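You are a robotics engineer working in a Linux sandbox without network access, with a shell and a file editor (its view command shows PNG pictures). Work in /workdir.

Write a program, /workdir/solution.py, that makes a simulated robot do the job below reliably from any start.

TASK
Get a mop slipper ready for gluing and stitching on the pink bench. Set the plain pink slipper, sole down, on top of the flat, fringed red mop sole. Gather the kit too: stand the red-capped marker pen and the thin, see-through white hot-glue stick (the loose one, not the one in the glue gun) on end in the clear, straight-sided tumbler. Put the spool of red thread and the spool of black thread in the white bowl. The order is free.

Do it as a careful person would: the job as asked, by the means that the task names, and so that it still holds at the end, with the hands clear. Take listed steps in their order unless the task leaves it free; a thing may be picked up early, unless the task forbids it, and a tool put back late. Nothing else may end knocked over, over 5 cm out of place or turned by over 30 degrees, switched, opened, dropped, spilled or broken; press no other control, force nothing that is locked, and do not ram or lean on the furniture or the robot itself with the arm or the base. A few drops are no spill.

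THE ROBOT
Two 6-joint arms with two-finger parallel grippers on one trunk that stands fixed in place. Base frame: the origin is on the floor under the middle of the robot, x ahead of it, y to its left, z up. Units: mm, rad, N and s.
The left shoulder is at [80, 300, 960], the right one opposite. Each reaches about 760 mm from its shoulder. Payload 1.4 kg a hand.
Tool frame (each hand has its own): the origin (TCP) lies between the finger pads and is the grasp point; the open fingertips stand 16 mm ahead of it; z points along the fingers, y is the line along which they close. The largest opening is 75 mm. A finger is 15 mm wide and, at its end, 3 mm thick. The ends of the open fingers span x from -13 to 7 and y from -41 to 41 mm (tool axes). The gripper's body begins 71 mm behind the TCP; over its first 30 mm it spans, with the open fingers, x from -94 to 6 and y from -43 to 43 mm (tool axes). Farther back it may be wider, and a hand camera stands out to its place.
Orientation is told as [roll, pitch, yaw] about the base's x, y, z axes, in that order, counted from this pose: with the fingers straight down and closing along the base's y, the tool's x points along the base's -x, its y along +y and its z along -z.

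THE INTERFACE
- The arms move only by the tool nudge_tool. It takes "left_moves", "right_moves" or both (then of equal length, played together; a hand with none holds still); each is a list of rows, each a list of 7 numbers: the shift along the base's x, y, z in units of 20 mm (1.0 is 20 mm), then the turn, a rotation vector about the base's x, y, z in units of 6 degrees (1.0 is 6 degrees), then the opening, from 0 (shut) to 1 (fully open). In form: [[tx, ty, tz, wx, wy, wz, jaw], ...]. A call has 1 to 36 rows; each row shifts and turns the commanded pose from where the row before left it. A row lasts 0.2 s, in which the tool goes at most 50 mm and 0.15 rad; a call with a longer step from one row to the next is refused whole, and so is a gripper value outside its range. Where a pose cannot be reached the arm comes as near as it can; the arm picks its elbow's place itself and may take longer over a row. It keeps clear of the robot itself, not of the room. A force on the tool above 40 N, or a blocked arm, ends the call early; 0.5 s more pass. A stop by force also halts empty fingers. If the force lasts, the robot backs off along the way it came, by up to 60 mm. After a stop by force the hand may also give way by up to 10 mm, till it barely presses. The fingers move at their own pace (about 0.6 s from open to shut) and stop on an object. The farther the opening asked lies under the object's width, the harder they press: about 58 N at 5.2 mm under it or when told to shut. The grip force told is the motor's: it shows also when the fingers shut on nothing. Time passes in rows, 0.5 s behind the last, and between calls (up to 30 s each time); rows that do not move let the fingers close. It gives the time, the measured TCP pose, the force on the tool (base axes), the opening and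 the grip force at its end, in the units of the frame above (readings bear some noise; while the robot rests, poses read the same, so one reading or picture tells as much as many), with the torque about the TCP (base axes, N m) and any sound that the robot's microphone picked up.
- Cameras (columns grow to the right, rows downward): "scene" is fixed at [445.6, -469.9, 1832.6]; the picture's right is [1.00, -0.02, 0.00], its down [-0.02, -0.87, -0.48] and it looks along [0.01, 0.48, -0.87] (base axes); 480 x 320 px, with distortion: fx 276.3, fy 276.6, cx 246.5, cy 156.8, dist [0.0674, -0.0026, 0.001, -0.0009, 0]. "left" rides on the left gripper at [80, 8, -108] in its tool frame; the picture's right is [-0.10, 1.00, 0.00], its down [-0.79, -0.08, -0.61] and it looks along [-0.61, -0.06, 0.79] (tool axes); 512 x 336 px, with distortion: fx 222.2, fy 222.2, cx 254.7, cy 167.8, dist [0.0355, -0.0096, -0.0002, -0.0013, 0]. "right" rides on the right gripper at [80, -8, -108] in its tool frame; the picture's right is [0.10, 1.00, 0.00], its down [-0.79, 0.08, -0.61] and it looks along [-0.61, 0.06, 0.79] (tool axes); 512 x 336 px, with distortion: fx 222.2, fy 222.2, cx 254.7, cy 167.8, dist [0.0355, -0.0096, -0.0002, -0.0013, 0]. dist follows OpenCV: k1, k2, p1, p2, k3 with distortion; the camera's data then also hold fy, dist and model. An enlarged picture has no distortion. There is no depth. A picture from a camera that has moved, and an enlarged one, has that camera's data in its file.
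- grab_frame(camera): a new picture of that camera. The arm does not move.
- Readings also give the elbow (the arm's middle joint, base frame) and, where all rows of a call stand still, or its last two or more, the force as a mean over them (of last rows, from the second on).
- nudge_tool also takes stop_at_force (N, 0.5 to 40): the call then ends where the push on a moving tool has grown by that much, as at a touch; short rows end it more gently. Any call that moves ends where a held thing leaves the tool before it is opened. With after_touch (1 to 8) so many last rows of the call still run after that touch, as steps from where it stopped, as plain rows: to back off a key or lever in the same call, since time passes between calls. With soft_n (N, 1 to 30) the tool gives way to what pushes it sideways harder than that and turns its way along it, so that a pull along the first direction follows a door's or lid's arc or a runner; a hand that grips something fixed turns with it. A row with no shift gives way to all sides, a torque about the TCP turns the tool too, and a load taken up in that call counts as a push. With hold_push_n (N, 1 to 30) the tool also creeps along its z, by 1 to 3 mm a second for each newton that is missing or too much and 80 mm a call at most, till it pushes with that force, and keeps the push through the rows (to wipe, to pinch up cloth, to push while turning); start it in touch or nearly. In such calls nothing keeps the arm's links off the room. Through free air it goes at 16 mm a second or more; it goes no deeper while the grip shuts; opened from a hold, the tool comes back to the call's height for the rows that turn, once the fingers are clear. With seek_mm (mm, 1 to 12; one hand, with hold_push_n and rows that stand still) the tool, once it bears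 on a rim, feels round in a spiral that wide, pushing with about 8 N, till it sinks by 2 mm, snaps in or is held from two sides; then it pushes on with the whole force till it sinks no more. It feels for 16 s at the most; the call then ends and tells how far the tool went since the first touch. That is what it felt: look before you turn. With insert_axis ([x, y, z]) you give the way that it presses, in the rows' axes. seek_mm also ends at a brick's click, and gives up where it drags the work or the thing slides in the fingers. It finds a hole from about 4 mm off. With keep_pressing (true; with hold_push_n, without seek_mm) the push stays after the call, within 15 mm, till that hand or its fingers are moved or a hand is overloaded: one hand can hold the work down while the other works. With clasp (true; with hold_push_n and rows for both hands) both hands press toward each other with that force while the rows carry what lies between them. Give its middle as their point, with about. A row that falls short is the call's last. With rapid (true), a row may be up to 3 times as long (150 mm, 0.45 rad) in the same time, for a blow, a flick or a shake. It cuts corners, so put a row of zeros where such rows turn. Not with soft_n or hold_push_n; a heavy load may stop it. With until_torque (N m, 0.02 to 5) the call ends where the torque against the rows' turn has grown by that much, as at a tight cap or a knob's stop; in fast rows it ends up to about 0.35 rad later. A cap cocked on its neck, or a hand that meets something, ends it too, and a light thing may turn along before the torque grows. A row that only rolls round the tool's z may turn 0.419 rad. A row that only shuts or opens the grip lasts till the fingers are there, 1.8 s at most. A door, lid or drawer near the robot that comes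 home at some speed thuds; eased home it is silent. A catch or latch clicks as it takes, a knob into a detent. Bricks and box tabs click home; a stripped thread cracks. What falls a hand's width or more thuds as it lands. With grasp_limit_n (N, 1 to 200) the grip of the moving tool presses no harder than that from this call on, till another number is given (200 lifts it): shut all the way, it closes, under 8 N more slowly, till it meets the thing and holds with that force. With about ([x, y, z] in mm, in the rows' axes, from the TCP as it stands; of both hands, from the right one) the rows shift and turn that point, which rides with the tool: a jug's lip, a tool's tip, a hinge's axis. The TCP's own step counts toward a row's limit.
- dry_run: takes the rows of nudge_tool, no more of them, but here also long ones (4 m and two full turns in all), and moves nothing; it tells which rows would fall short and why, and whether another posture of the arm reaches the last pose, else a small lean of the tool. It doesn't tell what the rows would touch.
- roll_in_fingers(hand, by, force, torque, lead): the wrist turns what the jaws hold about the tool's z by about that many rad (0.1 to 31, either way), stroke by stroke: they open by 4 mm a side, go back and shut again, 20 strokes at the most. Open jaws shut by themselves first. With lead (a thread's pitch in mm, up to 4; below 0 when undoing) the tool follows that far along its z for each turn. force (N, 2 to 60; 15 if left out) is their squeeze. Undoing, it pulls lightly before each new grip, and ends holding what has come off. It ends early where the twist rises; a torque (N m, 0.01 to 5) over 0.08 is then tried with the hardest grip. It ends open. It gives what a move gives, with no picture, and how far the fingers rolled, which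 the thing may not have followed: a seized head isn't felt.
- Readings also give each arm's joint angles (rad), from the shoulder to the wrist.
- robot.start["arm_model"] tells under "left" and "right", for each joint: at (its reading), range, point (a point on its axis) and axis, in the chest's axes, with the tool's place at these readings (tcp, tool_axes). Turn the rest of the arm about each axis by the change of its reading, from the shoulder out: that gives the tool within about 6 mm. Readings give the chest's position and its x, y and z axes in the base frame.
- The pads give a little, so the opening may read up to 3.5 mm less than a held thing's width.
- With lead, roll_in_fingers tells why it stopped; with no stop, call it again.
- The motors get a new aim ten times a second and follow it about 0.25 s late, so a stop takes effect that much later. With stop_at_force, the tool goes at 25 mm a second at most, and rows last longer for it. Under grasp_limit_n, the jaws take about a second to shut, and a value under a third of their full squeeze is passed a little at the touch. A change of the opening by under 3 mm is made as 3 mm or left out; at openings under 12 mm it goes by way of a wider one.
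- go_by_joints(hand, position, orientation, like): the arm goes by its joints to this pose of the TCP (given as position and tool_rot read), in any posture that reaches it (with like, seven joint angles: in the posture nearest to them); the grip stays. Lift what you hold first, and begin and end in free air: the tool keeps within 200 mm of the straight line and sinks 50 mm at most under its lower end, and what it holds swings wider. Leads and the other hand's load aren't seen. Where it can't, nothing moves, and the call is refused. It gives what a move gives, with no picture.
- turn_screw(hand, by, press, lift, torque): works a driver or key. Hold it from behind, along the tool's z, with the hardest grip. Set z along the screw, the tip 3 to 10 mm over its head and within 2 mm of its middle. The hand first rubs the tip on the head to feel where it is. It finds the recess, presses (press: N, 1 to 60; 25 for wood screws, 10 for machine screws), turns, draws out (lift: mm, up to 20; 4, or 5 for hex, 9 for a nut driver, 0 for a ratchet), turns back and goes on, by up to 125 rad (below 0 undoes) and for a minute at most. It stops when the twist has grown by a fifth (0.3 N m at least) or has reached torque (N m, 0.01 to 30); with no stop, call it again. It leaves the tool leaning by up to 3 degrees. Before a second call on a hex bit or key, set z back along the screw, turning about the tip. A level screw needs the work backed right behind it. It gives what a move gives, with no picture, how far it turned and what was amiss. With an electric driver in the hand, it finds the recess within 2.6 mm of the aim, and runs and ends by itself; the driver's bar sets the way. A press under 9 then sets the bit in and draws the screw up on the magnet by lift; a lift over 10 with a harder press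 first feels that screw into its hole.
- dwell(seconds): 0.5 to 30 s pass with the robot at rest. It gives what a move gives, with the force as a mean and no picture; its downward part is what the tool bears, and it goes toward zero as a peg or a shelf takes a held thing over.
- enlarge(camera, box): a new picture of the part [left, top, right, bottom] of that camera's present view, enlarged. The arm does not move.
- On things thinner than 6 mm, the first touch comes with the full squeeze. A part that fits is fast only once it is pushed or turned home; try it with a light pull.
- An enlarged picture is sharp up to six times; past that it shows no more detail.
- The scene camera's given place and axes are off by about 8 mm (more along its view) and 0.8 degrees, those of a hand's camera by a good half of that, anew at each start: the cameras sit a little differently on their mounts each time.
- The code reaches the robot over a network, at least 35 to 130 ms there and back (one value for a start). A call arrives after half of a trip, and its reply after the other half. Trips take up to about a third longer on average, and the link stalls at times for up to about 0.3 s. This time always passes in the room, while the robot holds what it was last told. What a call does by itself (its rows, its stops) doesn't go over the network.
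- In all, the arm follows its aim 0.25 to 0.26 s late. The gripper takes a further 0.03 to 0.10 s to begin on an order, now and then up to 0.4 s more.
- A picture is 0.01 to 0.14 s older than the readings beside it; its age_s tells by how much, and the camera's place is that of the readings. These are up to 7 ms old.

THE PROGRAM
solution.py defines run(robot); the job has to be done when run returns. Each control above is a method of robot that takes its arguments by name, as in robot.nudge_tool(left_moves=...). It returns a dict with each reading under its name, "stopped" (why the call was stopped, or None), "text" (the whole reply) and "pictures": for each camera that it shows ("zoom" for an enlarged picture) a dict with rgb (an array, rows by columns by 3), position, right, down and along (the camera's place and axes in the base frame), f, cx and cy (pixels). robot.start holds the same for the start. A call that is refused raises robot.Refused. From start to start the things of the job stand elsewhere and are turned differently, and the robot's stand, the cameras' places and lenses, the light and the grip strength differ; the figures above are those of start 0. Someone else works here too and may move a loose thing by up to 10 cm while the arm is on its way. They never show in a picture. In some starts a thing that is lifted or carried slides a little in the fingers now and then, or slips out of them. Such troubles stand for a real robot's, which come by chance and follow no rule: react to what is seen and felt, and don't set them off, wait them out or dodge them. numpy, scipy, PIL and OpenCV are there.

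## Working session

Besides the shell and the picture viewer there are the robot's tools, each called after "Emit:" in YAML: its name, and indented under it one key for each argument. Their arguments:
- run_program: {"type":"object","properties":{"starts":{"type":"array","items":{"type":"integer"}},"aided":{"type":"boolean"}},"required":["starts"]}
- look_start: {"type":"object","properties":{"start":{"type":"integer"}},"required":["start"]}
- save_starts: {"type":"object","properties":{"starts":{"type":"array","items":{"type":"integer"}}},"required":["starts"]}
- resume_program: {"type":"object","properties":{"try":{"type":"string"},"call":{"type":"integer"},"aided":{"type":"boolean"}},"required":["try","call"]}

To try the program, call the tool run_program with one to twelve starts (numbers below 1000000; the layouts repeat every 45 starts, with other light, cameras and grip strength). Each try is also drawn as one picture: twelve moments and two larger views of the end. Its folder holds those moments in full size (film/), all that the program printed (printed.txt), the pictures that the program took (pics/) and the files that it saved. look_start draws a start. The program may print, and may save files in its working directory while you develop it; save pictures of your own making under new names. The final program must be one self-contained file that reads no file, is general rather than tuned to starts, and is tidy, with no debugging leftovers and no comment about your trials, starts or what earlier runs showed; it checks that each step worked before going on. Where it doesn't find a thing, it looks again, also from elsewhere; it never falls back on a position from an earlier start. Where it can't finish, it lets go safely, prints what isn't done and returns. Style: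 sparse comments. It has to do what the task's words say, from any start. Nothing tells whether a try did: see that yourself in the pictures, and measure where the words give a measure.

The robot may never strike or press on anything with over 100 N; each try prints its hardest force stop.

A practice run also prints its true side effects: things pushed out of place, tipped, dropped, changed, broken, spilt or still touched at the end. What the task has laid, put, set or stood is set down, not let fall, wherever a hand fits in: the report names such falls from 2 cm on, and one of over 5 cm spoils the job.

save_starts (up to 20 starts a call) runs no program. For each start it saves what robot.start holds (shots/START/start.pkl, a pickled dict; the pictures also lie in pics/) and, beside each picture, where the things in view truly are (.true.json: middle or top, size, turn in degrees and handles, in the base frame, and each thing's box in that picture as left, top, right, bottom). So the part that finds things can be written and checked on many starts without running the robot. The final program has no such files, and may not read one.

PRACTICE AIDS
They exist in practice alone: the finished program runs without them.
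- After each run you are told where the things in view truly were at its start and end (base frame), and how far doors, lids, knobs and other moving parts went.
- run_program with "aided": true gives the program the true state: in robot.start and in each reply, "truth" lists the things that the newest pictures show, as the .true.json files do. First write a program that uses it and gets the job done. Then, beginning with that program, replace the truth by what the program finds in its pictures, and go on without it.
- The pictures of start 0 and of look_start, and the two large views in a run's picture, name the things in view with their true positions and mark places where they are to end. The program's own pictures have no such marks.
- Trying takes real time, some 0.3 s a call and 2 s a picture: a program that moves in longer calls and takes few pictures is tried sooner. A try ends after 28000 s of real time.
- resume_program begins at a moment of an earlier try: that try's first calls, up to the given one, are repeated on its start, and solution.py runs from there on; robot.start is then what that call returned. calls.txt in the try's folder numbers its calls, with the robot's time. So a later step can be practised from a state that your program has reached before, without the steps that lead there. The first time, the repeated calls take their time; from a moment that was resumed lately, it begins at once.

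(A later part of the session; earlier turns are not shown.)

```bash
cd /workdir && cat src/a_geom.py src/b_shapes.py
```

```text
"""Sets the slipper on the mop sole, the spools in the bowl, and the marker and glue stick in the tumbler."""
from collections import namedtuple
from contextlib import suppress
from functools import lru_cache
from itertools import product

import cv2
import numpy as np
from scipy.spatial import cKDTree
from scipy.spatial.transform import Rotation

BENCH = 800.0
X, Y, Z = np.eye(3)
SIDE = {'left': 1, 'right': -1}
GOALS = {'slipper': 'mop sole', 'red spool': 'bowl', 'black spool': 'bowl',
         'glue stick': 'tumbler', 'marker': 'tumbler'}
rad = np.radians
norm = np.linalg.norm


# ---------------------------------------------------------------- geometry and kinematics

def unit(v):
    return v / np.maximum(norm(v, axis=-1, keepdims=True), 1e-9)


def turn(axis, angle=1.0):
    v = np.asarray(angle, float)[..., None] * axis
    return Rotation.from_rotvec(v.reshape(-1, 3)).as_matrix().reshape(v.shape + (3,))


def rotvec(R):
    return Rotation.from_matrix(R).as_rotvec()


def pose(p=(0, 0, 0), R=np.eye(3)):
    p = np.asarray(p, float)
    T = np.zeros(np.broadcast_shapes(p.shape[:-1], R.shape[:-2]) + (4, 4))
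    T[..., :3, :3], T[..., :3, 3], T[..., 3, 3] = R, p, 1
    return T


def inv(T):
    R = np.swapaxes(T[..., :3, :3], -1, -2)
    return pose(-(R @ T[..., :3, 3:])[..., 0], R)


def apply(T, points):
    return points @ np.swapaxes(T[..., :3, :3], -1, -2) + T[..., None, :3, 3]


def shifted(T, by):
    return pose(T[..., :3, 3] + by, T[..., :3, :3])


def twisted(T, twist):
    return pose(T[..., :3, 3] + twist[..., :3], turn(twist[..., 3:]) @ T[..., :3, :3])


def about(poses, point, R):
    return pose(point + (R @ (poses[..., :3, 3] - point)[..., None])[..., 0], R @ poses[..., :3, :3])


def aligned(a, b):
    """The shortest turns that take the unit vector a to the unit vectors b."""
    axis = np.cross(a, b)
    return turn(unit(axis + 1e-9 * X), np.arctan2(norm(axis, axis=-1), b @ a))


def on_bench(x, y, yaw):
    return pose((x, y, BENCH), turn(Z, yaw))


def twist_between(A, B):
    return np.r_[B[:3, 3] - A[:3, 3], rotvec(B[:3, :3] @ A[:3, :3].T)]


def grid(*axes):
    return np.array(list(product(*axes)), float).T


def pointing(azimuth, pitch, roll=0.0):
    """Tool axes with the fingers leaning from straight down toward an azimuth."""
    return turn(Z, azimuth) @ turn(Y, np.pi - pitch) @ turn(Z, roll)


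UPPER, FORE, LINK = 264.0, 252.3, 73.8
WRIST = np.array([-43.3, 0, -166.7])


def base(hand):
    return np.array([60.0, 300 * SIDE[hand], 960])


def skeleton(hand, q):
    """The elbow and the two wrist joints for joint angles q."""
    slope = np.cumsum(q[..., 1:4], -1)
    out = 20 + np.cumsum(np.sin(slope) * [UPPER, FORE, LINK], -1)
    up = np.cumsum(np.cos(slope) * [UPPER, FORE, LINK], -1)
    return base(hand) + np.stack([out * np.cos(q[..., :1]), out * np.sin(q[..., :1]), up], -1)


def fk(hand, q):
    R = turn(Z, q[..., 0]) @ turn(Y, q[..., 1:4].sum(-1)) @ turn(X, q[..., 4]) @ turn(Z, q[..., 5])
    return pose(skeleton(hand, q)[..., 2, :] - R @ WRIST, R)


def ik(hand, T):
    """Joint angles for a tool pose, and the reach left over in mm."""
    W = T[..., :3, 3] + T[..., :3, :3] @ WRIST - base(hand)
    azimuth = np.arctan2(W[..., 1], W[..., 0])
    M = turn(Z, -azimuth) @ T[..., :3, :3]
    slope = np.arctan2(M[..., 0, 2], M[..., 2, 2]) % (2 * np.pi)
    out = np.hypot(W[..., 0], W[..., 1]) - 20 - LINK * np.sin(slope)
    up = W[..., 2] - LINK * np.cos(slope)
    span = np.hypot(out, up)
    bend = np.arccos(np.clip((span ** 2 - UPPER ** 2 - FORE ** 2) / (2 * UPPER * FORE), -1, 1))
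    shoulder = np.arctan2(out, up) - np.arctan2(FORE * np.sin(bend), UPPER + FORE * np.cos(bend))
    q = np.stack([azimuth, shoulder, bend, slope - shoulder - bend, -np.arcsin(np.clip(M[..., 1, 2], -1, 1)),
                  np.arctan2(M[..., 1, 0], M[..., 1, 1])], -1)
    return q, UPPER + FORE - span


def jacobian(hand, q):
    """The TCP's motion and the tool's turn (rows) for each joint (columns)."""
    joints, T, F = skeleton(hand, q), fk(hand, q), turn(Z, q[..., 0])
    across = F[..., 1]
    axes = np.stack([F[..., 2], across, across, across, (F @ turn(Y, q[..., 1:4].sum(-1)))[..., 0], T[..., :3, 2]], -2)
    pivots = np.concatenate([base(hand) + np.array([[0], [20]]) * F[..., None, :, 0], joints, joints[..., 2:, :]], -2)
    return np.swapaxes(np.concatenate([np.cross(axes, T[..., None, :3, 3] - pivots), axes], -1), -1, -2)


def sag(q):
    """How far the links bend under their own weight, as joint angles."""
    upper, fore, hand = np.moveaxis(np.sin(np.cumsum(q[..., 1:4], -1)), -1, 0)
    return rad(np.stack([0 * hand, .27 * upper + .24 * fore + .12 * hand, .07 * fore, .23 * hand,
                         .28 * np.cos(q[..., 1:4].sum(-1)) * np.sin(q[..., 4]), -.12 * hand * np.sin(q[..., 5])], -1))


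def bent(q, least):
    """Nearly the same pose, with the elbow bent by at least an angle."""
    return q + np.maximum(least - q[..., 2:3], 0) * [0, -.49, 1, -.51, 0, 0]


def joint_margin(q):
    return np.min(np.minimum(q - [-1.2, -1.2, -1.0, -1.29, -1.4, -2.05], [1.2, 2.0, 2.7, 1.77, 1.4, 2.05] - q), -1)


def read_pose(reply, hand):
    R = Rotation.from_euler('xyz', reply[hand + '_tool_rot']).as_matrix()
    return pose(reply[hand + '_position'], R @ np.diag([-1.0, 1, -1]))


# ---------------------------------------------------------------- shapes

# Colours as multiples of the bench's own.
PLAIN, WHITE, RED, BLACK = (1, 1, 1), (.96, 1.34, 1.48), (.62, .24, .24), (.2, .18, .18)
TAN, MILKY, PINK, CRIMSON = (.79, .89, .71), (.87, 1.0, 1.01), (.98, 1.2, 1.38), (.9, .28, .56)
SMOKY, PALE, OLIVE = (.45, .45, .45), (.82, 1.03, 1.09), (.83, .88, .81)


@lru_cache(None)
def contrast(a, b):
    """Channel weights that give 1 for the step from colour b to a, and little for shading."""
    a, b = np.array(a, float), np.array(b, float)
    w = np.linalg.solve(.04 * np.eye(3) + np.outer(a, a) + np.outer(b, b), a - b)
    return w / (w @ (a - b))


def rings(profile, spacing=7.0):
    """Points on the surface that an (r, z) profile sweeps round the z axis."""
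    profile = np.array(profile, float)
    points = []
    for a, b in zip(profile, profile[1:]):
        for r, z in np.linspace(a, b, int(norm(b - a) / spacing) + 2):
            angle = np.linspace(0, 2 * np.pi, int(2 * np.pi * r / spacing) + 6, endpoint=False)
            points.append(np.c_[r * np.cos(angle), r * np.sin(angle), angle * 0 + z])
    return np.unique(np.vstack(points).round(3), axis=0)


def arc(z, r, middle, half, left, right):
    n = max(5, int(2 * half * r / 5))
    angle = middle + half * ((np.arange(n) + .5) * 2 / n - 1)
    out = np.c_[np.cos(angle), np.sin(angle), np.zeros(n)]
    return r * out + z * Z, np.cross(Z, out), np.tile(contrast(left, right), (n, 1))


class Shape:
    """Origin on the bench, z up. edges(eye) gives outline points, their tangents and colour steps."""
    yaws = np.zeros(1)
    step = 3.0
    rough = 0.5
    rest = 0.0
    shadow = 0.0        # the contact shadow swallows edges lower than this
    steepness = 0.0     # the least slope of a line of sight along which the outline is sharp
    radius = 45.0
    height = 0.0
    seed = None
    lying = False


class Lathe(Shape):
    """Sections (from, to, radius, colour) on one axis, standing along z or lying along x."""

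    def __init__(self, sections, lying=False, step=3.0, both_ways=False):
        self.sections, self.lying, self.step = sections, lying, step
        self.radius = max(s[2] for s in sections)
        self.half = sections[-1][1]
        self.shadow = 5.5 if self.radius > 5 else -1
        self.frame = pose(self.radius * Z, turn(Y, np.pi / 2)) if lying else pose(self.half * Z)
        profile = [(0, -self.half)] + [(r, z) for a, b, r, _ in sections for z in (a, b)] + [(0, self.half)]
        self.cloud = apply(self.frame, rings(profile))
        if lying:
            span = 2 * np.pi if both_ways else np.pi
            self.yaws = np.linspace(0, span, int(span * self.half / step / 1.3) + 6, endpoint=False)
            self.seed = (self.radius, next(c for a, b, r, c in sections if b > 0))

    def edges(self, eye):
        eye = apply(inv(self.frame), eye)[0]
        toward, far = np.arctan2(eye[1], eye[0]), np.hypot(eye[0], eye[1])
        parts = []
        for a, b, r, colour in self.sections:
            n = int((b - a) / 6)
            for side in (1, -1):
                angle = toward + side * np.arccos(min(r / far, .99))
                along = np.linspace(a + 2.5, b - 2.5, n)[:, None] * Z
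                parts.append((along + r * np.array([np.cos(angle), np.sin(angle), 0]),
                              np.tile(side * Z, (n, 1)), np.tile(contrast(colour, PLAIN), (n, 1))))
        for (_, z, r0, below), (_, _, r1, above) in zip(self.sections, self.sections[1:]):
            if below != above:
                parts.append(arc(z, max(r0, r1) if (eye[2] > z) == (r1 > r0) else min(r0, r1), toward, 1.1,
                                 above, below))
        for sign, (_, _, r, colour) in ((-1, self.sections[0]), (1, self.sections[-1])):
            facing = sign * eye[2] > self.half
            colours = (colour, PLAIN) if facing == (sign > 0) else (PLAIN, colour)
            parts.append(arc(sign * self.half, r, toward + np.pi * facing, 1.45, *colours))
        points, tangents, weights = map(np.vstack, zip(*parts))
        shown = np.ones(len(points), bool)
        for a, b, r, _ in self.sections:
            for z in (a, b):
                t = (z - points[:, 2]) / (eye[2] - points[:, 2] + 1e-6)
                crossing = points[:, :2] + t[:, None] * (eye - points)[:, :2]
                shown &= (t < 1e-4) | (t > 1) | (norm(crossing, axis=1) > r - .05)
        return apply(self.frame, points[shown]), tangents[shown] @ self.frame[:3, :3].T, weights[shown]


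class Vessel(Shape):
    """An open vessel, seen by its rim: circles (radius, colour inside, colour outside)."""

    def __init__(self, profile, circles, step, steepness):
        self.profile, self.step, self.steepness = np.array(profile, float), step, steepness
        self.radius, self.height = self.profile[-1]
        self.cloud = rings(profile)
        parts = [arc(self.height, r, 0, np.pi, inside, outside) for r, inside, outside in circles]
        self.rim = tuple(map(np.vstack, zip(*parts)))

    def edges(self, eye):
        return self.rim


class Convex(Shape):
    """A nearly convex thing, seen by the hull of its corners."""
    yaws = rad(np.arange(0, 360, 6))

    def __init__(self, corners, colour, step, rough, rest=0.0):
        self.step, self.rough, self.rest = step, rough, rest
        self.cloud = corners + rest * Z
        self.weight = contrast(colour, PLAIN)
        self.seed = (rest + corners[:, 2].max() * .7, colour)

    def ring(self, eye):
        flat = (self.cloud - eye)[:, :2] / np.maximum(eye[2] - self.cloud[:, 2:], 5)
        return self.cloud[cv2.convexHull(np.float32(flat * 1000), returnPoints=False)[:, 0]]

    def edges(self, eye):
        start = self.ring(eye)
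        side = np.roll(start, -1, 0) - start
        length = norm(side, axis=1)
        count = np.where(length < 45, np.round(length / 10), 0).astype(int)
        k = np.repeat(np.arange(len(start)), count)
        share = (np.arange(len(k)) - (np.cumsum(count) - count)[k] + .5) / count[k]
        return start[k] + share[:, None] * side[k], unit(side[k]), np.tile(self.weight, (len(k), 1))


class Flat(Convex):
    steepness = .35

    def ring(self, eye):
        return np.vstack([self.cloud[1::2], self.cloud[-2::-2]])


def slab(outline, heights):
    return np.array([(x, y, z) for x, left, right in outline for y in (left, right) for z in heights], float)


def slipper_corners(outline, crown, sole, boxy):
    """The sole, and over its front the arches of the vamp: crown holds their heights."""
    angle = np.linspace(0, np.pi, 13)[1:-1]
    across, up = np.sign(np.cos(angle)) * np.abs(np.cos(angle)) ** boxy, np.sin(angle) ** boxy
    arches = []
    for k, ((x, left, right), top) in enumerate(zip(outline[5:], crown)):
        arches.append(np.c_[x - 17 * up * (k == 0), (left + right) / 2 + ((left - right) / 2 - 3) * across,
                            sole[1] + (top - sole[1]) * up])
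    return np.vstack([slab(outline, sole)] + arches)


# Outlines as (x, left edge, right edge), the toe toward +x.
SLIPPER_OUTLINE = [(-137, 8, -10), (-128, 27, -31), (-113, 38, -41), (-90, 43, -44), (-55, 42, -43), (-20, 44, -43),
                   (5, 48, -46), (30, 53, -51), (55, 56, -55), (80, 57, -52), (100, 54, -42), (118, 44, -31),
                   (131, 30, -15), (138, 14, 3)]
MOP_OUTLINE = [(-159, 14, -14), (-147, 40, -40), (-128, 56, -57), (-100, 66, -63), (-60, 63, -62), (-20, 63, -63),
               (20, 71, -71), (55, 77, -77), (85, 77, -76), (115, 67, -63), (143, 46, -44), (160, 22, -9)]
SLIPPER = slipper_corners(SLIPPER_OUTLINE, (71, 68, 62, 56, 50, 45, 37, 23), (10.5, 15), .95)
MOP_TOP = 15.0


def spool(flange, thread, lying):
    return Lathe([(-21.5, -17.5, 14, flange), (-17.5, 17.5, 12.5, thread), (17.5, 21.5, 14, flange)], lying)


def stick(colour):
    return Lathe([(-50, 50, 3.5, colour)], True, 2.5)


SHAPES = {
    'mop sole': [Flat(slab(MOP_OUTLINE, (10,)), CRIMSON, 8, 3.0)],
    'bowl': [Vessel([(0, 8), (30, 8), (48, 16), (61, 30), (69, 45), (74, 61)], [(74.5, WHITE, PLAIN)], 5, .25)],
    'slipper': [Convex(SLIPPER, PINK, 6, 1.0), Convex(SLIPPER, PINK, 6, 1.0, rest=MOP_TOP)],
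    'marker': [Lathe([(-67.5, -59.5, 7.7, RED), (-59.5, 19, 8.3, PALE), (19, 67.5, 8.8, RED)], True, 4, True)],
    'red spool': [spool(PALE, RED, False), spool(PALE, RED, True)],
    'black spool': [spool(TAN, BLACK, False), spool(TAN, BLACK, True)],
    'tumbler': [Vessel([(0, 10), (30, 10), (34.5, 110)], [(36, SMOKY, PLAIN), (33.2, PLAIN, SMOKY)], 3, .42)],
    'glue stick': [stick(MILKY)],
}
# On end, the stick catches less light.
ON_END = {'marker': SHAPES['marker'][0], 'glue stick': stick(OLIVE)}
```

```bash
cd /workdir && sed -n 1,260p src/c_vision.py
```

```text
# ---------------------------------------------------------------- seeing

def gripper_parts(gap):
    """Corners and padding of the fingers, the body and the camera, in the tool's axes."""
    finger = np.array([(7, 0, 16), (-7, 0, 16), (7, 3, 16), (-7, 3, 16), (7, 0, -65), (7, 28, -65), (-66, 0, -65),
                       (-66, 12, -65)]) + gap / 2 * Y
    body = grid((-94, 7), (-48, 48), (-58, -90)).T
    return [(finger, 0), (finger * [1, -1, 1], 0), (body, 0), (grid((-43.,), (0,), (-100, -190)).T, 38),
            (np.array([(0., 0, -112), (80, 0, -108)]), 22)]


def camera_pose(picture):
    return pose(picture['position'], np.array([picture['right'], picture['down'], picture['along']]).T)


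class View:
    """One picture, with the best knowledge of where it was taken from."""

    def __init__(self, picture, camera):
        self.camera, self.rgb = camera, np.float32(picture['rgb'])
        self.told = self.pose = camera_pose(picture)
        self.f = np.array([picture['f'], picture.get('fy', picture['f'])])
        self.centre = np.array([picture['cx'], picture['cy']])
        self.dist = np.array(picture.get('dist', np.zeros(5)), float)
        self.size = np.array(self.rgb.shape[1::-1])
        self.plain = self.joints = None
        self.robot = np.zeros(self.rgb.shape[:2], np.uint8)
        self.slopes = {}

    def pixels(self, local):
        depth = local[..., 2:]
        xy = np.where(depth > 10, local[..., :2] / np.maximum(depth, 10), 9)
        if self.dist.any():
            k1, k2, p1, p2, _ = self.dist
            x, y = xy[..., 0], xy[..., 1]
            r2 = np.minimum(x * x + y * y, 2.5)
            xy = xy * (1 + k1 * r2 + k2 * r2 * r2 + 2 * p1 * y + 2 * p2 * x)[..., None] + r2[..., None] * [p2, p1]
        return xy * self.f + self.centre

    def project(self, points, T=None):
        T = self.pose if T is None else T
        return self.pixels((points - T[..., None, :3, 3]) @ T[..., :3, :3])

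    def scale(self, point):
        return self.f[0] / max((point - self.pose[:3, 3]) @ self.pose[:3, 2], 50)

    def inside(self, uv):
        return ((uv > 3) & (uv < self.size - 4)).all(-1)

    @staticmethod
    def sample(image, uv):
        if not uv.size:
            return np.zeros(uv.shape[:-1] + image.shape[2:], image.dtype)
        maps = np.float32(uv).reshape(-1, uv.shape[-2], 2)
        values = cv2.remap(image, maps, None, cv2.INTER_LINEAR, borderMode=cv2.BORDER_CONSTANT)
        return values.reshape(uv.shape[:-1] + image.shape[2:])

    def tint(self, points):
        """The redness and the brightness of the picture at some points, as multiples of the bench's."""
        colour = self.sample(self.rgb, self.project(points)) / self.plain + 1e-3
        return colour[:, 0] / colour[:, 1:].mean(1), colour.max(1)

    def paint(self, image, points, padding, value):
        ahead = points[(points - self.pose[:3, 3]) @ self.pose[:3, 2] > 12]
        if len(ahead):
            hull = cv2.convexHull(np.int32(self.project(ahead).clip(-3000, 3000)))
            cv2.fillConvexPoly(image, hull, value)
            cv2.polylines(image, [hull], True, value, int(2 * padding * self.scale(ahead.mean(0))) + 3)

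    def edges(self, shape, T):
        """The edge points of a shape: their places, pixels, normals in the picture and colour steps."""
        eye = apply(inv(T), self.pose[:3, 3])[0]
        points, tangents, weights = shape.edges(eye)
        points = apply(T, points)
        uv = self.project(points)
        along = unit(self.project(points + .2 * tangents @ T[:3, :3].T) - uv)
        steep = not shape.steepness or eye[2] - shape.height > shape.steepness * norm(eye[:2])
        lit = steep & (points[:, 2] > BENCH + shape.shadow)
        return points[lit], uv[lit], along[lit, ::-1] * [1, -1], weights[lit]

    def shows(self, points, uv, cover):
        against_bench = unit(self.pose[:3, 3] - points)[:, 2] > .15
        return self.inside(uv) & against_bench & (self.sample(cover, uv) <= np.clip(points[:, 2] - BENCH, 0, 250))

    def response(self, uv, normals, weights, blur):
        """The share of the expected colour step that is found across each edge point."""
        blur = round(max(blur, .8) * 2.5) / 2.5
        if blur not in self.slopes:
            smooth = cv2.GaussianBlur(self.rgb, (0, 0), blur) / self.plain
            gain = np.sqrt(2 * np.pi * (blur ** 2 + 1)) / 8
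            self.slopes = dict(list(self.slopes.items())[-1:])
            self.slopes[blur] = [cv2.Sobel(smooth, -1, dx, 1 - dx, scale=gain) for dx in (1, 0)]
        return sum(np.einsum('...kc,kc->...k', self.sample(slope, uv), np.float32(weights * normals[:, [i]]))
                   for i, slope in enumerate(self.slopes[blur]))

    def outline(self, shape, T, cover):
        """The edge points of a shape that this view should show, and how many it has in all."""
        points, uv, normals, weights = self.edges(shape, T)
        shown = self.shows(points, uv, cover)
        return points[shown], uv[shown], normals[shown], weights[shown], len(points)

    def support(self, shape, T, cover, blur=0):
        """How well the picture bears out a pose, and the share of the outline that it shows."""
        points, uv, normals, weights, count = self.outline(shape, T, cover)
        # One side of a thin thing is no different from any other straight edge.
        if len(points) < 4 or (shape.radius < 5 and norm(normals.mean(0)) > .7):
            return 0.0, 0.0
        found = self.response(uv, normals, weights, max(blur, 1.5 * shape.rough) * self.scale(T[:3, 3]))
        return agreement(found).mean(), len(points) / count

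    def match(self, shape, T, cover, window):
        """Nearest true edges: model points, pixels per mm of motion, offsets in pixels, and their spread."""
        points, uv, normals, weights, _ = self.outline(shape, T, cover)
        if len(points) < 4:
            return np.zeros((0, 3)), np.zeros((0, 3)), np.zeros(0), np.zeros(0)
        rough = shape.rough * self.scale(T[:3, 3])
        window = window + rough
        offsets = np.linspace(-window, window, 21)
        found = self.response(uv + offsets[:, None, None] * normals, normals, weights, max(rough, window / 5))
        peak = (found[1:-1] >= found[:-2]) & (found[1:-1] > found[2:])
        best = 1 + np.argmax(peak * np.minimum(found, 1.2)[1:-1] * np.exp(-(offsets[1:-1, None] / window) ** 2), 0)
        a, b, c = (found[best + k, np.arange(len(uv))] for k in (-1, 0, 1))
        offset = offsets[best] + window / 20 * (a - c) / np.minimum(a - 2 * b + c, -1e-6)
        slope = np.stack([((self.project(points + axis) - uv) * normals).sum(1) for axis in np.eye(3)], 1)
        good = (b > .25) & (b >= a) & (b > c)
        return points[good], slope[good], offset[good], np.hypot(.5, rough) / np.minimum(b[good] / .6, 1)

    def guesses(self, shape, spots, cover, count=3):
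        """The (x, y, yaw) among the spots at which the shape fits the picture best."""
        middle = spots + Z * shape.cloud[:, 2].mean()
        spots = spots[self.inside(self.project(middle))]
        if shape.seed and len(spots):
            height, colour = shape.seed
            tinted = (cv2.GaussianBlur(self.rgb, (0, 0), 1) / self.plain - PLAIN) @ contrast(colour, PLAIN) > .3
            column, row = np.int32(self.project(spots + height * Z).round().clip(0, self.size - 1)).T
            spots = spots[(tinted | ((cover > height) & (cover < 254)))[row, column]]
        found = []
        blocks = (spots[:, :2] // (.25 * (self.pose[2, 3] - BENCH) + 30)) @ [1, 100]
        for block in np.unique(blocks):
            some = spots[blocks == block]
            middle = some.mean(0)
            moves = np.float32((some - middle) @ self.pose[:3, :3])[:, None]
            scores = np.zeros((len(shape.yaws), len(some)))
            for k, yaw in enumerate(shape.yaws):
                points, _, normals, weights = self.edges(shape, pose(middle, turn(Z, yaw)))
                if len(points) < 8:
                    continue
                uv = self.pixels(np.float32(apply(inv(self.pose), points)) + moves)
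                shown = self.shows(points, uv, cover)
                votes = agreement(self.response(uv, normals, weights, .45 * shape.step * self.scale(middle)))
                scores[k] = (votes * shown).sum(1) / (.7 * shown.sum(1) + .3 * len(points))
            found.append(np.c_[scores.max(0), some[:, :2], shape.yaws[scores.argmax(0)]])
        found = np.vstack(found + [np.zeros((0, 4))])
        best = []
        while len(found) and len(best) < count:
            best.append(found[found[:, 0].argmax()])
            found = found[norm(found[:, 1:3] - best[-1][1:3], axis=1) > 4 * shape.step]
        return [b for b in best if b[0] > .25]


def agreement(response):
    return np.clip(response / .55, -1, 1) * np.clip(2.2 - .4 * np.abs(response), .3, 1)


def fingertip(bright, near):
    """The pixel at the top of the dark finger in a window round the expected one."""
    corner = np.int32(near) - 26
    window = cv2.resize(bright[corner[1]:corner[1] + 70, corner[0]:corner[0] + 52], None, fx=4, fy=4,
                        interpolation=cv2.INTER_CUBIC)
    level = np.percentile(window, [5, 60]) @ [.7, .3]
    for _ in range(2):
        dark = cv2.morphologyEx(np.uint8(window < level), cv2.MORPH_OPEN, np.ones((5, 5)))
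        count, labels, stats, _ = cv2.connectedComponentsWithStats(dark)
        if count < 2:
            return near + 100
        rows, columns = np.nonzero(labels == 1 + stats[1:, cv2.CC_STAT_AREA].argmax())
        top = rows.min()
        middle = int(columns[rows < top + 10].mean())
        behind = window[max(0, top - 14):max(1, top - 6), max(0, middle - 10):middle + 10]
        level = (np.median(behind) + np.median(window[rows, columns][rows < top + 50])) / 2
    return corner + (np.c_[columns, rows][rows < top + 12].mean(0) + .5) / 4 - .5


def robust_step(J, offset, spread, information, deviation, window):
    """One Gauss-Newton step against a Gaussian prior, with stray edges weighed down."""
    step = np.zeros(len(deviation))
    for width in (window, window / 2, window / 4):
        weight = 1 / (1 + ((offset - J @ step) / np.maximum(spread, width)) ** 2) / (2.5 * spread) ** 2
        H = information + J.T @ (J * weight[:, None])
        step = np.linalg.solve(H, J.T @ (weight * offset) - information @ deviation)
    return step, H


def twist_rows(points, slope, pivot):
    return np.c_[slope, np.cross(points - pivot, slope)]


def polish(shape, T, freedom, views, covers, pivot=None):
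    """Refines a pose within some twists (columns, one spread each). Gives its support and the pose."""
    pivot = T[:3, 3] if pivot is None else pivot
    deviation, now = np.zeros(freedom.shape[1]), T
    for window in (1.5 * shape.step, shape.step, 2, 1.5):
        matches = [v.match(shape, now, c, max(2, window * v.scale(pivot))) for v, c in zip(views, covers)]
        points, slope, offset, spread = map(np.concatenate, zip(*matches))
        J = twist_rows(points, slope, pivot) @ freedom
        deviation += robust_step(J, offset, spread, np.eye(len(deviation)), deviation, window)[0]
        twist = freedom @ deviation
        now = shifted(about(T, pivot, turn(twist[3:])), twist[:3])
    support, share = np.array([v.support(shape, now, c) for v, c in zip(views, covers)]).T
    return support @ share / max(share.sum() + .12, .6) * min(share.max() / .35, 1), now


class Thing:
    def __init__(self, name, slot):
        self.name, self.slot, self.shape = name, slice(slot, slot + 3), SHAPES[name][0]
        self.proof = {'glue stick': .68, 'tumbler': .36}.get(name, .55)     # the support that a sighting needs
        self.known = False      # it lies in the open and its place is in the map
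        self.stowed = None      # its pose in the bowl or the tumbler, from the middle of that vessel
        self.witnesses = set()  # the cameras (and fingers) that have found it at its last place
        self.phantoms = []      # places where it only seemed to be
        self.done = self.doubted = False
        self.tries = self.searches = 0

    @property
    def confirmed(self):
        return len(self.witnesses) > 1


class Map:
    """One Kalman filter over the places of the things and the errors of the cameras and arms."""
    SLOTS = {'scene': slice(0, 6), 'left': slice(6, 24), 'right': slice(24, 42)}
    # Per arm: six joint offsets, three more that show only at full stretch, a shift, and its camera's twist.
    ARM_SPREAD = np.r_[rad([.4, .2, .15, 3, 2, 2.6, 1.3, .7, .7]), 1, 1, 1, 4.5, 4.5, 4.5, rad([.4, .4, .4])]
    JITTER = {'scene': np.r_[.1, .1, .1, rad([.01] * 3)], 'hand': np.r_[1.2, 1.2, 1.2, rad([.3] * 3)]}
    UNKNOWN = np.array([15, 15, .3])

    def __init__(self, start):
        self.things = {name: Thing(name, 42 + 3 * k) for k, name in enumerate(SHAPES)}
        self.x = np.zeros(42 + 3 * len(SHAPES))
        for hand, side in SIDE.items():
            self.x[self.SLOTS[hand]][6:9] = rad([.7 * side, 1.0, -.2])
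        self.P = np.diag(np.r_[9, 9, 13, rad([.7] * 3), self.ARM_SPREAD, self.ARM_SPREAD,
                               np.tile(self.UNKNOWN, len(SHAPES))] ** 2)
        self.mount = {h: inv(read_pose(start, h)) @ camera_pose(start['pictures'][h]) for h in SIDE}
        self.home = {h: ik(h, read_pose(start, h))[0] for h in SIDE}
        self.front = 420.0      # the bench's near edge

    def known(self, but=()):
        return [t for t in self.things.values() if t.known and t not in but]

    def place(self, thing, x=None):
        return on_bench(*(self.x if x is None else x)[thing.slot])

    def contents(self, vessel):
        clouds = [apply(t.stowed, t.shape.cloud) for t in self.things.values()
                  if t.stowed is not None and GOALS[t.name] == vessel.name]
        return np.vstack(clouds + [np.zeros((0, 3))]) + self.place(vessel)[:3, 3]

    def put(self, thing, shape, place, spread):
        thing.shape, thing.known, thing.searches = shape, True, 0
```

```bash
cd /workdir && sed -n 261,520p src/c_vision.py
```

```text
        if norm(place[:2, 3] - self.x[thing.slot][:2]) > 15:
            thing.doubted, thing.witnesses = False, set()
        self.x[thing.slot] = *place[:2, 3], np.arctan2(place[1, 0], place[0, 0])
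        self.P[thing.slot, :] = self.P[:, thing.slot] = 0
        self.loosen(thing, spread)

    def tie(self, thing, view):
        """Lets the place of a thing just found share the errors of the camera that found it."""
        ray = self.place(thing)[:3, 3] - view.pose[:3, 3]
        level = np.eye(2, 3) - np.outer(ray[:2] / ray[2], Z)
        F = np.eye(len(self.x))
        F[thing.slot][:2] += twist_rows(ray, level, 0) @ self.eye_slopes(view, self.x)
        self.P = F @ self.P @ F.T

    def lose(self, thing):
        thing.known = False
        if thing.tries and not thing.confirmed:
            thing.phantoms.append(self.place(thing)[:3, 3])

    def loosen(self, thing, mm):
        self.P[thing.slot, thing.slot] += np.diag([mm, mm, mm / 60]) ** 2

    def offsets(self, hand, q, x):
        """The true joint angles less their readings q. The TCP's error is evened out as far as the posture allows."""
        error, home = x[self.SLOTS[hand]], self.home[hand]
        fixed, hidden = error[:6], np.r_[error[6:9], 0, 0, 0]
        at = fk(hand, np.array([home, home + fixed]))[:, :3, 3]
        J = jacobian(hand, q + fixed + hidden) * np.repeat([1, 750], 3)[:, None]
        Jt = np.swapaxes(J, -1, -2)
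        evened = np.linalg.solve(Jt @ J + 160 * np.eye(6), Jt[..., :3] @ (at[0] - at[1] + error[9:12])[:, None])[..., 0]
        evened = (evened - hidden) * .17 / np.maximum(norm(evened - hidden, axis=-1, keepdims=True), .17)
        return fixed + hidden + evened + sag(q) - sag(home)

    def tool(self, hand, q, x=None):
        """Where the fingers truly are when the joints read q."""
        return fk(hand, q + self.offsets(hand, q, self.x if x is None else x))

    def joints(self, hand, T, rounds=4):
        """The readings at which the fingers truly are at T, and the reach left over in mm."""
        true, spare = ik(hand, T)
        q = true - self.x[self.SLOTS[hand]][:6]
        for _ in range(rounds):
            q = true - self.offsets(hand, bent(q, .12), self.x)
        return bent(q, .03), np.minimum(spare, 64 * q[..., 2] * np.abs(q[..., 2]))

    def eye(self, view, x):
        error = x[self.SLOTS[view.camera]]
        if view.camera == 'scene':
            return twisted(view.told, error)
        return self.tool(view.camera, view.joints, x) @ twisted(self.mount[view.camera], error[12:])

    def eye_slopes(self, view, x):
        A, T = np.zeros((6, len(x))), self.eye(view, x)
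        for k in range(len(x))[self.SLOTS[view.camera]]:
            A[:, k] = twist_between(T, self.eye(view, x + 1e-4 * (np.arange(len(x)) == k))) / 1e-4
        return A

    def cover(self, view, but, x=None):
        """Per pixel, the height of the tallest thing that may hide what lies there."""
        cover = np.zeros_like(view.robot)
        for thing in sorted(self.known([but]), key=lambda t: t.shape.cloud[:, 2].max()):
            cloud = thing.shape.cloud
            view.paint(cover, apply(self.place(thing, x), cloud), 1, int(cloud[:, 2].max()))
        return np.maximum(cover, view.robot)

    def rough_turns(self, view, covariance):
        """Twists of a poorly known camera that bring the outlines near their edges."""
        blank = np.zeros_like(view.robot)
        parts = [view.outline(t.shape, self.place(t), blank) for t in self.known()]
        points, _, normals, weights = (np.concatenate(p) for p in list(zip(*parts))[:4])
        if len(points) < 20:
            return [np.zeros(6)]
        rng = np.random.default_rng(0)

        def scores(twists, blur):
            uv = view.project(points, twisted(view.pose, twists))
            return (agreement(view.response(uv, normals, weights, blur)) * (view.sample(view.robot, uv) == 0)).sum(1)

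        twists = [rng.multivariate_normal(np.zeros(6), width * covariance, 2500) for width in (1, 2, 3, 5)]
        twists = np.vstack([some[np.argsort(-scores(some, 6))[:24]] for some in twists])
        for share, blur in ((.5, 6), (.3, 4), (.2, 3), (.12, 2), (.06, 2)):
            tries = twists[:, None] + share * rng.multivariate_normal(np.zeros(6), covariance, (len(twists), 60))
            found = scores(tries.reshape(-1, 6), blur).reshape(len(twists), -1)
            twists = tries[np.arange(len(twists)), found.argmax(1)][np.argsort(-found.max(1))[:len(twists) // 2]]
        return twists

    def adjust(self, view, things, covariance, start, windows):
        n = len(self.x)
        information, deviation = np.linalg.inv(covariance), start
        A = np.c_[self.eye_slopes(view, self.x), np.eye(6)]
        H, covers = information, None
        for window in windows + (None,):
            x = self.x + deviation[:n]
            view.pose = twisted(self.eye(view, x), deviation[n:])
            covers = covers or {t: self.cover(view, t, x) for t in things}
            if window is None or not things:
                break
            rows = []
            for thing in things:
                T = self.place(thing, x)
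                points, slope, offset, spread = view.match(thing.shape, T, covers[thing], window)
                J = -twist_rows(points, slope, view.pose[:3, 3]) @ A
                J[:, thing.slot] = twist_rows(points, slope, T[:3, 3])[:, [0, 1, 5]] * [1, 1, len(thing.shape.yaws) > 1]
                rows.append((J, offset, spread))
            step, H = robust_step(*map(np.concatenate, zip(*rows)), information, deviation, window)
            deviation = deviation + step
        return deviation, H, {t: view.support(t.shape, self.place(t, x), covers[t]) for t in things}

    def fuse(self, view):
        """Takes a picture into the map. Gives each known thing's support and shown share."""
        n = len(self.x)
        for thing in self.known():
            self.loosen(thing, .3)
        covariance = np.zeros((n + 6, n + 6))
        covariance[:n, :n] = self.P
        covariance[n:, n:] = np.diag(self.JITTER['scene' if view.camera == 'scene' else 'hand'] ** 2)
        view.pose = self.eye(view, self.x)
        A = np.c_[self.eye_slopes(view, self.x), np.eye(6)]
        # A shift that all the things share looks like the opposite shift of the camera.
        for thing in self.known():
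            A[:2, thing.slot] = -np.eye(2, 3) / len(self.known())
        doubt = A @ covariance @ A.T
        starts = [np.zeros(n + 6)]
        if view.camera != 'scene' and np.sqrt(np.diag(doubt) @ np.repeat([1, 400 ** 2], 3)) > 10 and self.known():
            starts = [covariance @ A.T @ np.linalg.solve(doubt, twist) for twist in self.rough_turns(view, doubt)]
        fits = [self.adjust(view, self.known(), covariance, start, (8, 5, 3, 2)) for start in starts]
        deviation, _, seen = max(fits, key=lambda fit: sum(s * share for s, share in fit[2].values()))
        good = [t for t, (support, share) in seen.items() if support > min(.5, t.proof) and share > .2]
        deviation, H, better = self.adjust(view, good, covariance, deviation * bool(good), (3, 2, 2))
        self.x = self.x + deviation[:n]
        self.P = np.linalg.inv(H)[:n, :n]
        for thing in good:
            thing.witnesses.add(view.camera)
        return {**seen, **better}

    def fuse_fingertips(self, views, gap):
        """Fixes a hand camera's place on its mount by where the open fingertips show."""
        view = views[0]
        slots = np.arange(len(self.x))[self.SLOTS[view.camera]][12:]
        tips = np.array([(3.9, side * (gap / 2 + 1.75), 13.4) for side in (-1, 1)])

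        def expected(twist):
            return view.project(tips, twisted(self.mount[view.camera], twist)).ravel()

        bright = np.max([v.rgb.max(2) for v in views], 0)
        now = expected(self.x[slots])
        miss = np.concatenate([fingertip(bright, uv) for uv in now.reshape(2, 2)]) - now
        H = np.zeros((4, len(self.x)))
        H[:, slots] = np.array([(expected(self.x[slots] + 1e-4 * e) - now) / 1e-4 for e in np.eye(6)]).T
        S = np.linalg.inv(H @ self.P @ H.T + .6 ** 2 * np.eye(4))
        if miss @ S @ miss < 25:
            gain = self.P @ H.T @ S
            self.x, self.P = self.x + gain @ miss, self.P - gain @ H @ self.P

    def find_front(self, view):
        """Finds the bench's near edge, where the picture brightens most along x."""
        xs = np.arange(420, 540, 2)
        uv = view.project(grid(xs, np.arange(-450, 500, 15), (BENCH,)).T.reshape(len(xs), -1, 3))
        light = np.median(view.sample(view.rgb[..., 0], uv), 1)
        self.front = xs[np.argmax(light[6:] - light[:-6]) + 3]

    def overlaps(self, thing, shape, place):
        cloud = apply(on_bench(*place), shape.cloud[::3])
        for other in self.known([thing]):
            if {thing.name, other.name} == {'slipper', 'mop sole'}:
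                continue
            low = other.shape.cloud[other.shape.cloud[:, 2] < cloud[:, 2].max() - BENCH + other.shape.rest + 8]
            hull = cv2.convexHull(np.float32(apply(self.place(other), low)[:, :2]))
            if np.mean([cv2.pointPolygonTest(hull, tuple(p), True) > 2 for p in cloud[:, :2]]) > .25:
                return True
        return False

    def search(self, thing, views, within, but=()):
        """The best (support, shape, place) for a thing within some distance of its last place, some points apart."""
        covers = [self.cover(view, thing) for view in views]
        best = (0.0, None, None)
        for shape in SHAPES[thing.name]:
            spots = grid(np.arange(self.front - 4, 860, shape.step), np.arange(-570, 640, shape.step), (BENCH,)).T
            spots = spots[norm(spots[:, :2] - self.x[thing.slot][:2], axis=1) < within]
            for point in but:
                spots = spots[norm(spots - point, axis=1) > 30]
            if thing.name == 'slipper':
                mop = self.things['mop sole']
                on_mop = mop.known & (norm(spots[:, :2] - self.x[mop.slot][:2], axis=1) < 75)
                spots = spots[on_mop == bool(shape.rest)]
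            guesses = [g for view, cover in zip(views, covers) for g in view.guesses(shape, spots, cover)]
            guesses = [g for g in sorted(guesses, key=lambda g: -g[0]) if not self.overlaps(thing, shape, g[1:])]
            guesses = [g[1:] for g in guesses[:4]]
            if isinstance(shape, Convex):
                guesses += [g + np.pi * Z for g in guesses[:1]]
            freedom = np.eye(6)[:, [0, 1, 5]] * self.UNKNOWN * [1, 1, len(shape.yaws) > 1]
            for guess in guesses:
                support, place = polish(shape, on_bench(*guess), freedom, views, covers)
                if support > best[0]:
                    best = (support, shape, place)
        return best

    def in_hand(self, thing, tool, grip, view):
        """The support and grip of a held pen, which may have pivoted or slid between the pads."""
        pivot = apply(tool, 8 * Z)[0]
        freedom = np.c_[np.eye(6)[:, :3] * 3, np.r_[np.zeros((3, 2)), tool[:3, 1:3] * rad([4, 1])]]
        cover = view.robot * (view.robot == 255)
        fits = []
        for angle in rad(np.arange(-80, 81, 4)):
            T = about(tool @ grip, pivot, turn(tool[:3, 1], angle))
            support, T = polish(ON_END[thing.name], T, freedom, [view], [cover], pivot)
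            fits.append((support - .15 * abs(angle), inv(tool) @ T))
        return max(fits, key=lambda fit: fit[0])

    def in_tumbler(self, thing, view):
        """The support and pose of a pen that stands in the tumbler."""
        shape, centre = ON_END[thing.name], self.place(self.things['tumbler'])[:3, 3]
        # The rim and the walls are left out, and so is the marker's lower half, which reflections hide.
        cover = np.maximum(view.robot, 60 * (thing.name == 'marker'))
        rim = view.project(arc(110, 34.5, 0, np.pi, PLAIN, SMOKY)[0] + centre)
        walls = cv2.convexHull(np.int32(view.project(self.things['tumbler'].shape.cloud + centre).round()))
        for line, width in ((np.int32(rim.round()), 5), (walls, 9)):
            cv2.polylines(cover, [line], True, 255, int(width * view.scale(centre)) + 1)
        spots = np.vstack([r * turn(Z, np.arange(n) * 2 * np.pi / n) @ X for r, n in ((0, 1), (.5, 7), (1, 20))])
        poses = []
        for foot, top in product(spots * (30 - shape.radius) + 9 * Z, spots * (33 - shape.radius) + 100 * Z):
            up = unit(top - foot)
            for way in (1, -1)[:1 + (len(shape.sections) > 1)]:
                poses.append(pose(centre + foot + shape.half * up, aligned(X, way * up)) @ pose(-shape.radius * Z))

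        def extent(T):
            return np.sqrt(norm(np.diff(view.project(apply(T, np.array([X, -X]))), axis=0)))

        cap = grid(np.arange(24, 64, 3), (0,), (shape.radius,)).T

        def red_cap(T):
            return .2 * np.mean(view.tint(apply(T, cap))[0] > 1.22) if thing.name == 'marker' else 0

        poses.sort(key=lambda T: -(np.prod(view.support(shape, T, cover, 2)) + red_cap(T) / 2) * extent(T))
        fits = [polish(shape, T, np.diag([3, 3, 1, .04, .04, .04]), [view], [cover]) for T in poses[:8]]
        return max([(support + red_cap(T), T) for support, T in fits], key=lambda fit: fit[0] * extent(fit[1]))

    def in_bowl(self, thing, view):
        """The support and pose of a spool in the bowl, by the patch of its thread's colour."""
        spots = grid(np.arange(-56, 57, 1.5), np.arange(-56, 57, 1.5), (25,)).T
        spots = spots[norm(spots[:, :2], axis=1) < 56] + self.place(self.things['bowl'])[:3, 3]
        redness, light = view.tint(spots)
        like = redness > 1.22 if thing.name == 'red spool' else (redness < .9) & (light < .42 * np.median(light))
        found = spots[like & view.shows(spots, view.project(spots), view.robot)]
        return min(len(found) / 110, 1), pose(np.median(found if len(found) else spots, 0) - 17 * Z)

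    def in_place(self, thing, view, expected=False):
        """Whether a thing is seen where it belongs; a glimpse will do where it is expected."""
        goal = self.things[GOALS[thing.name]]
        if goal.name == 'mop sole':
            T = inv(self.place(goal)) @ self.place(thing)
            return goal.known and thing.known and norm(T[:2, 3]) < 25 and abs(T[1, 0]) < .2
        if thing.known or not goal.known:
            return False
        support, T = (self.in_bowl if goal.name == 'bowl' else self.in_tumbler)(thing, view)
        if support < (.65 if thing.stowed is None else .15 if expected else .42):
            return False
        thing.stowed = shifted(T, -self.place(goal)[:3, 3])
        return True
```

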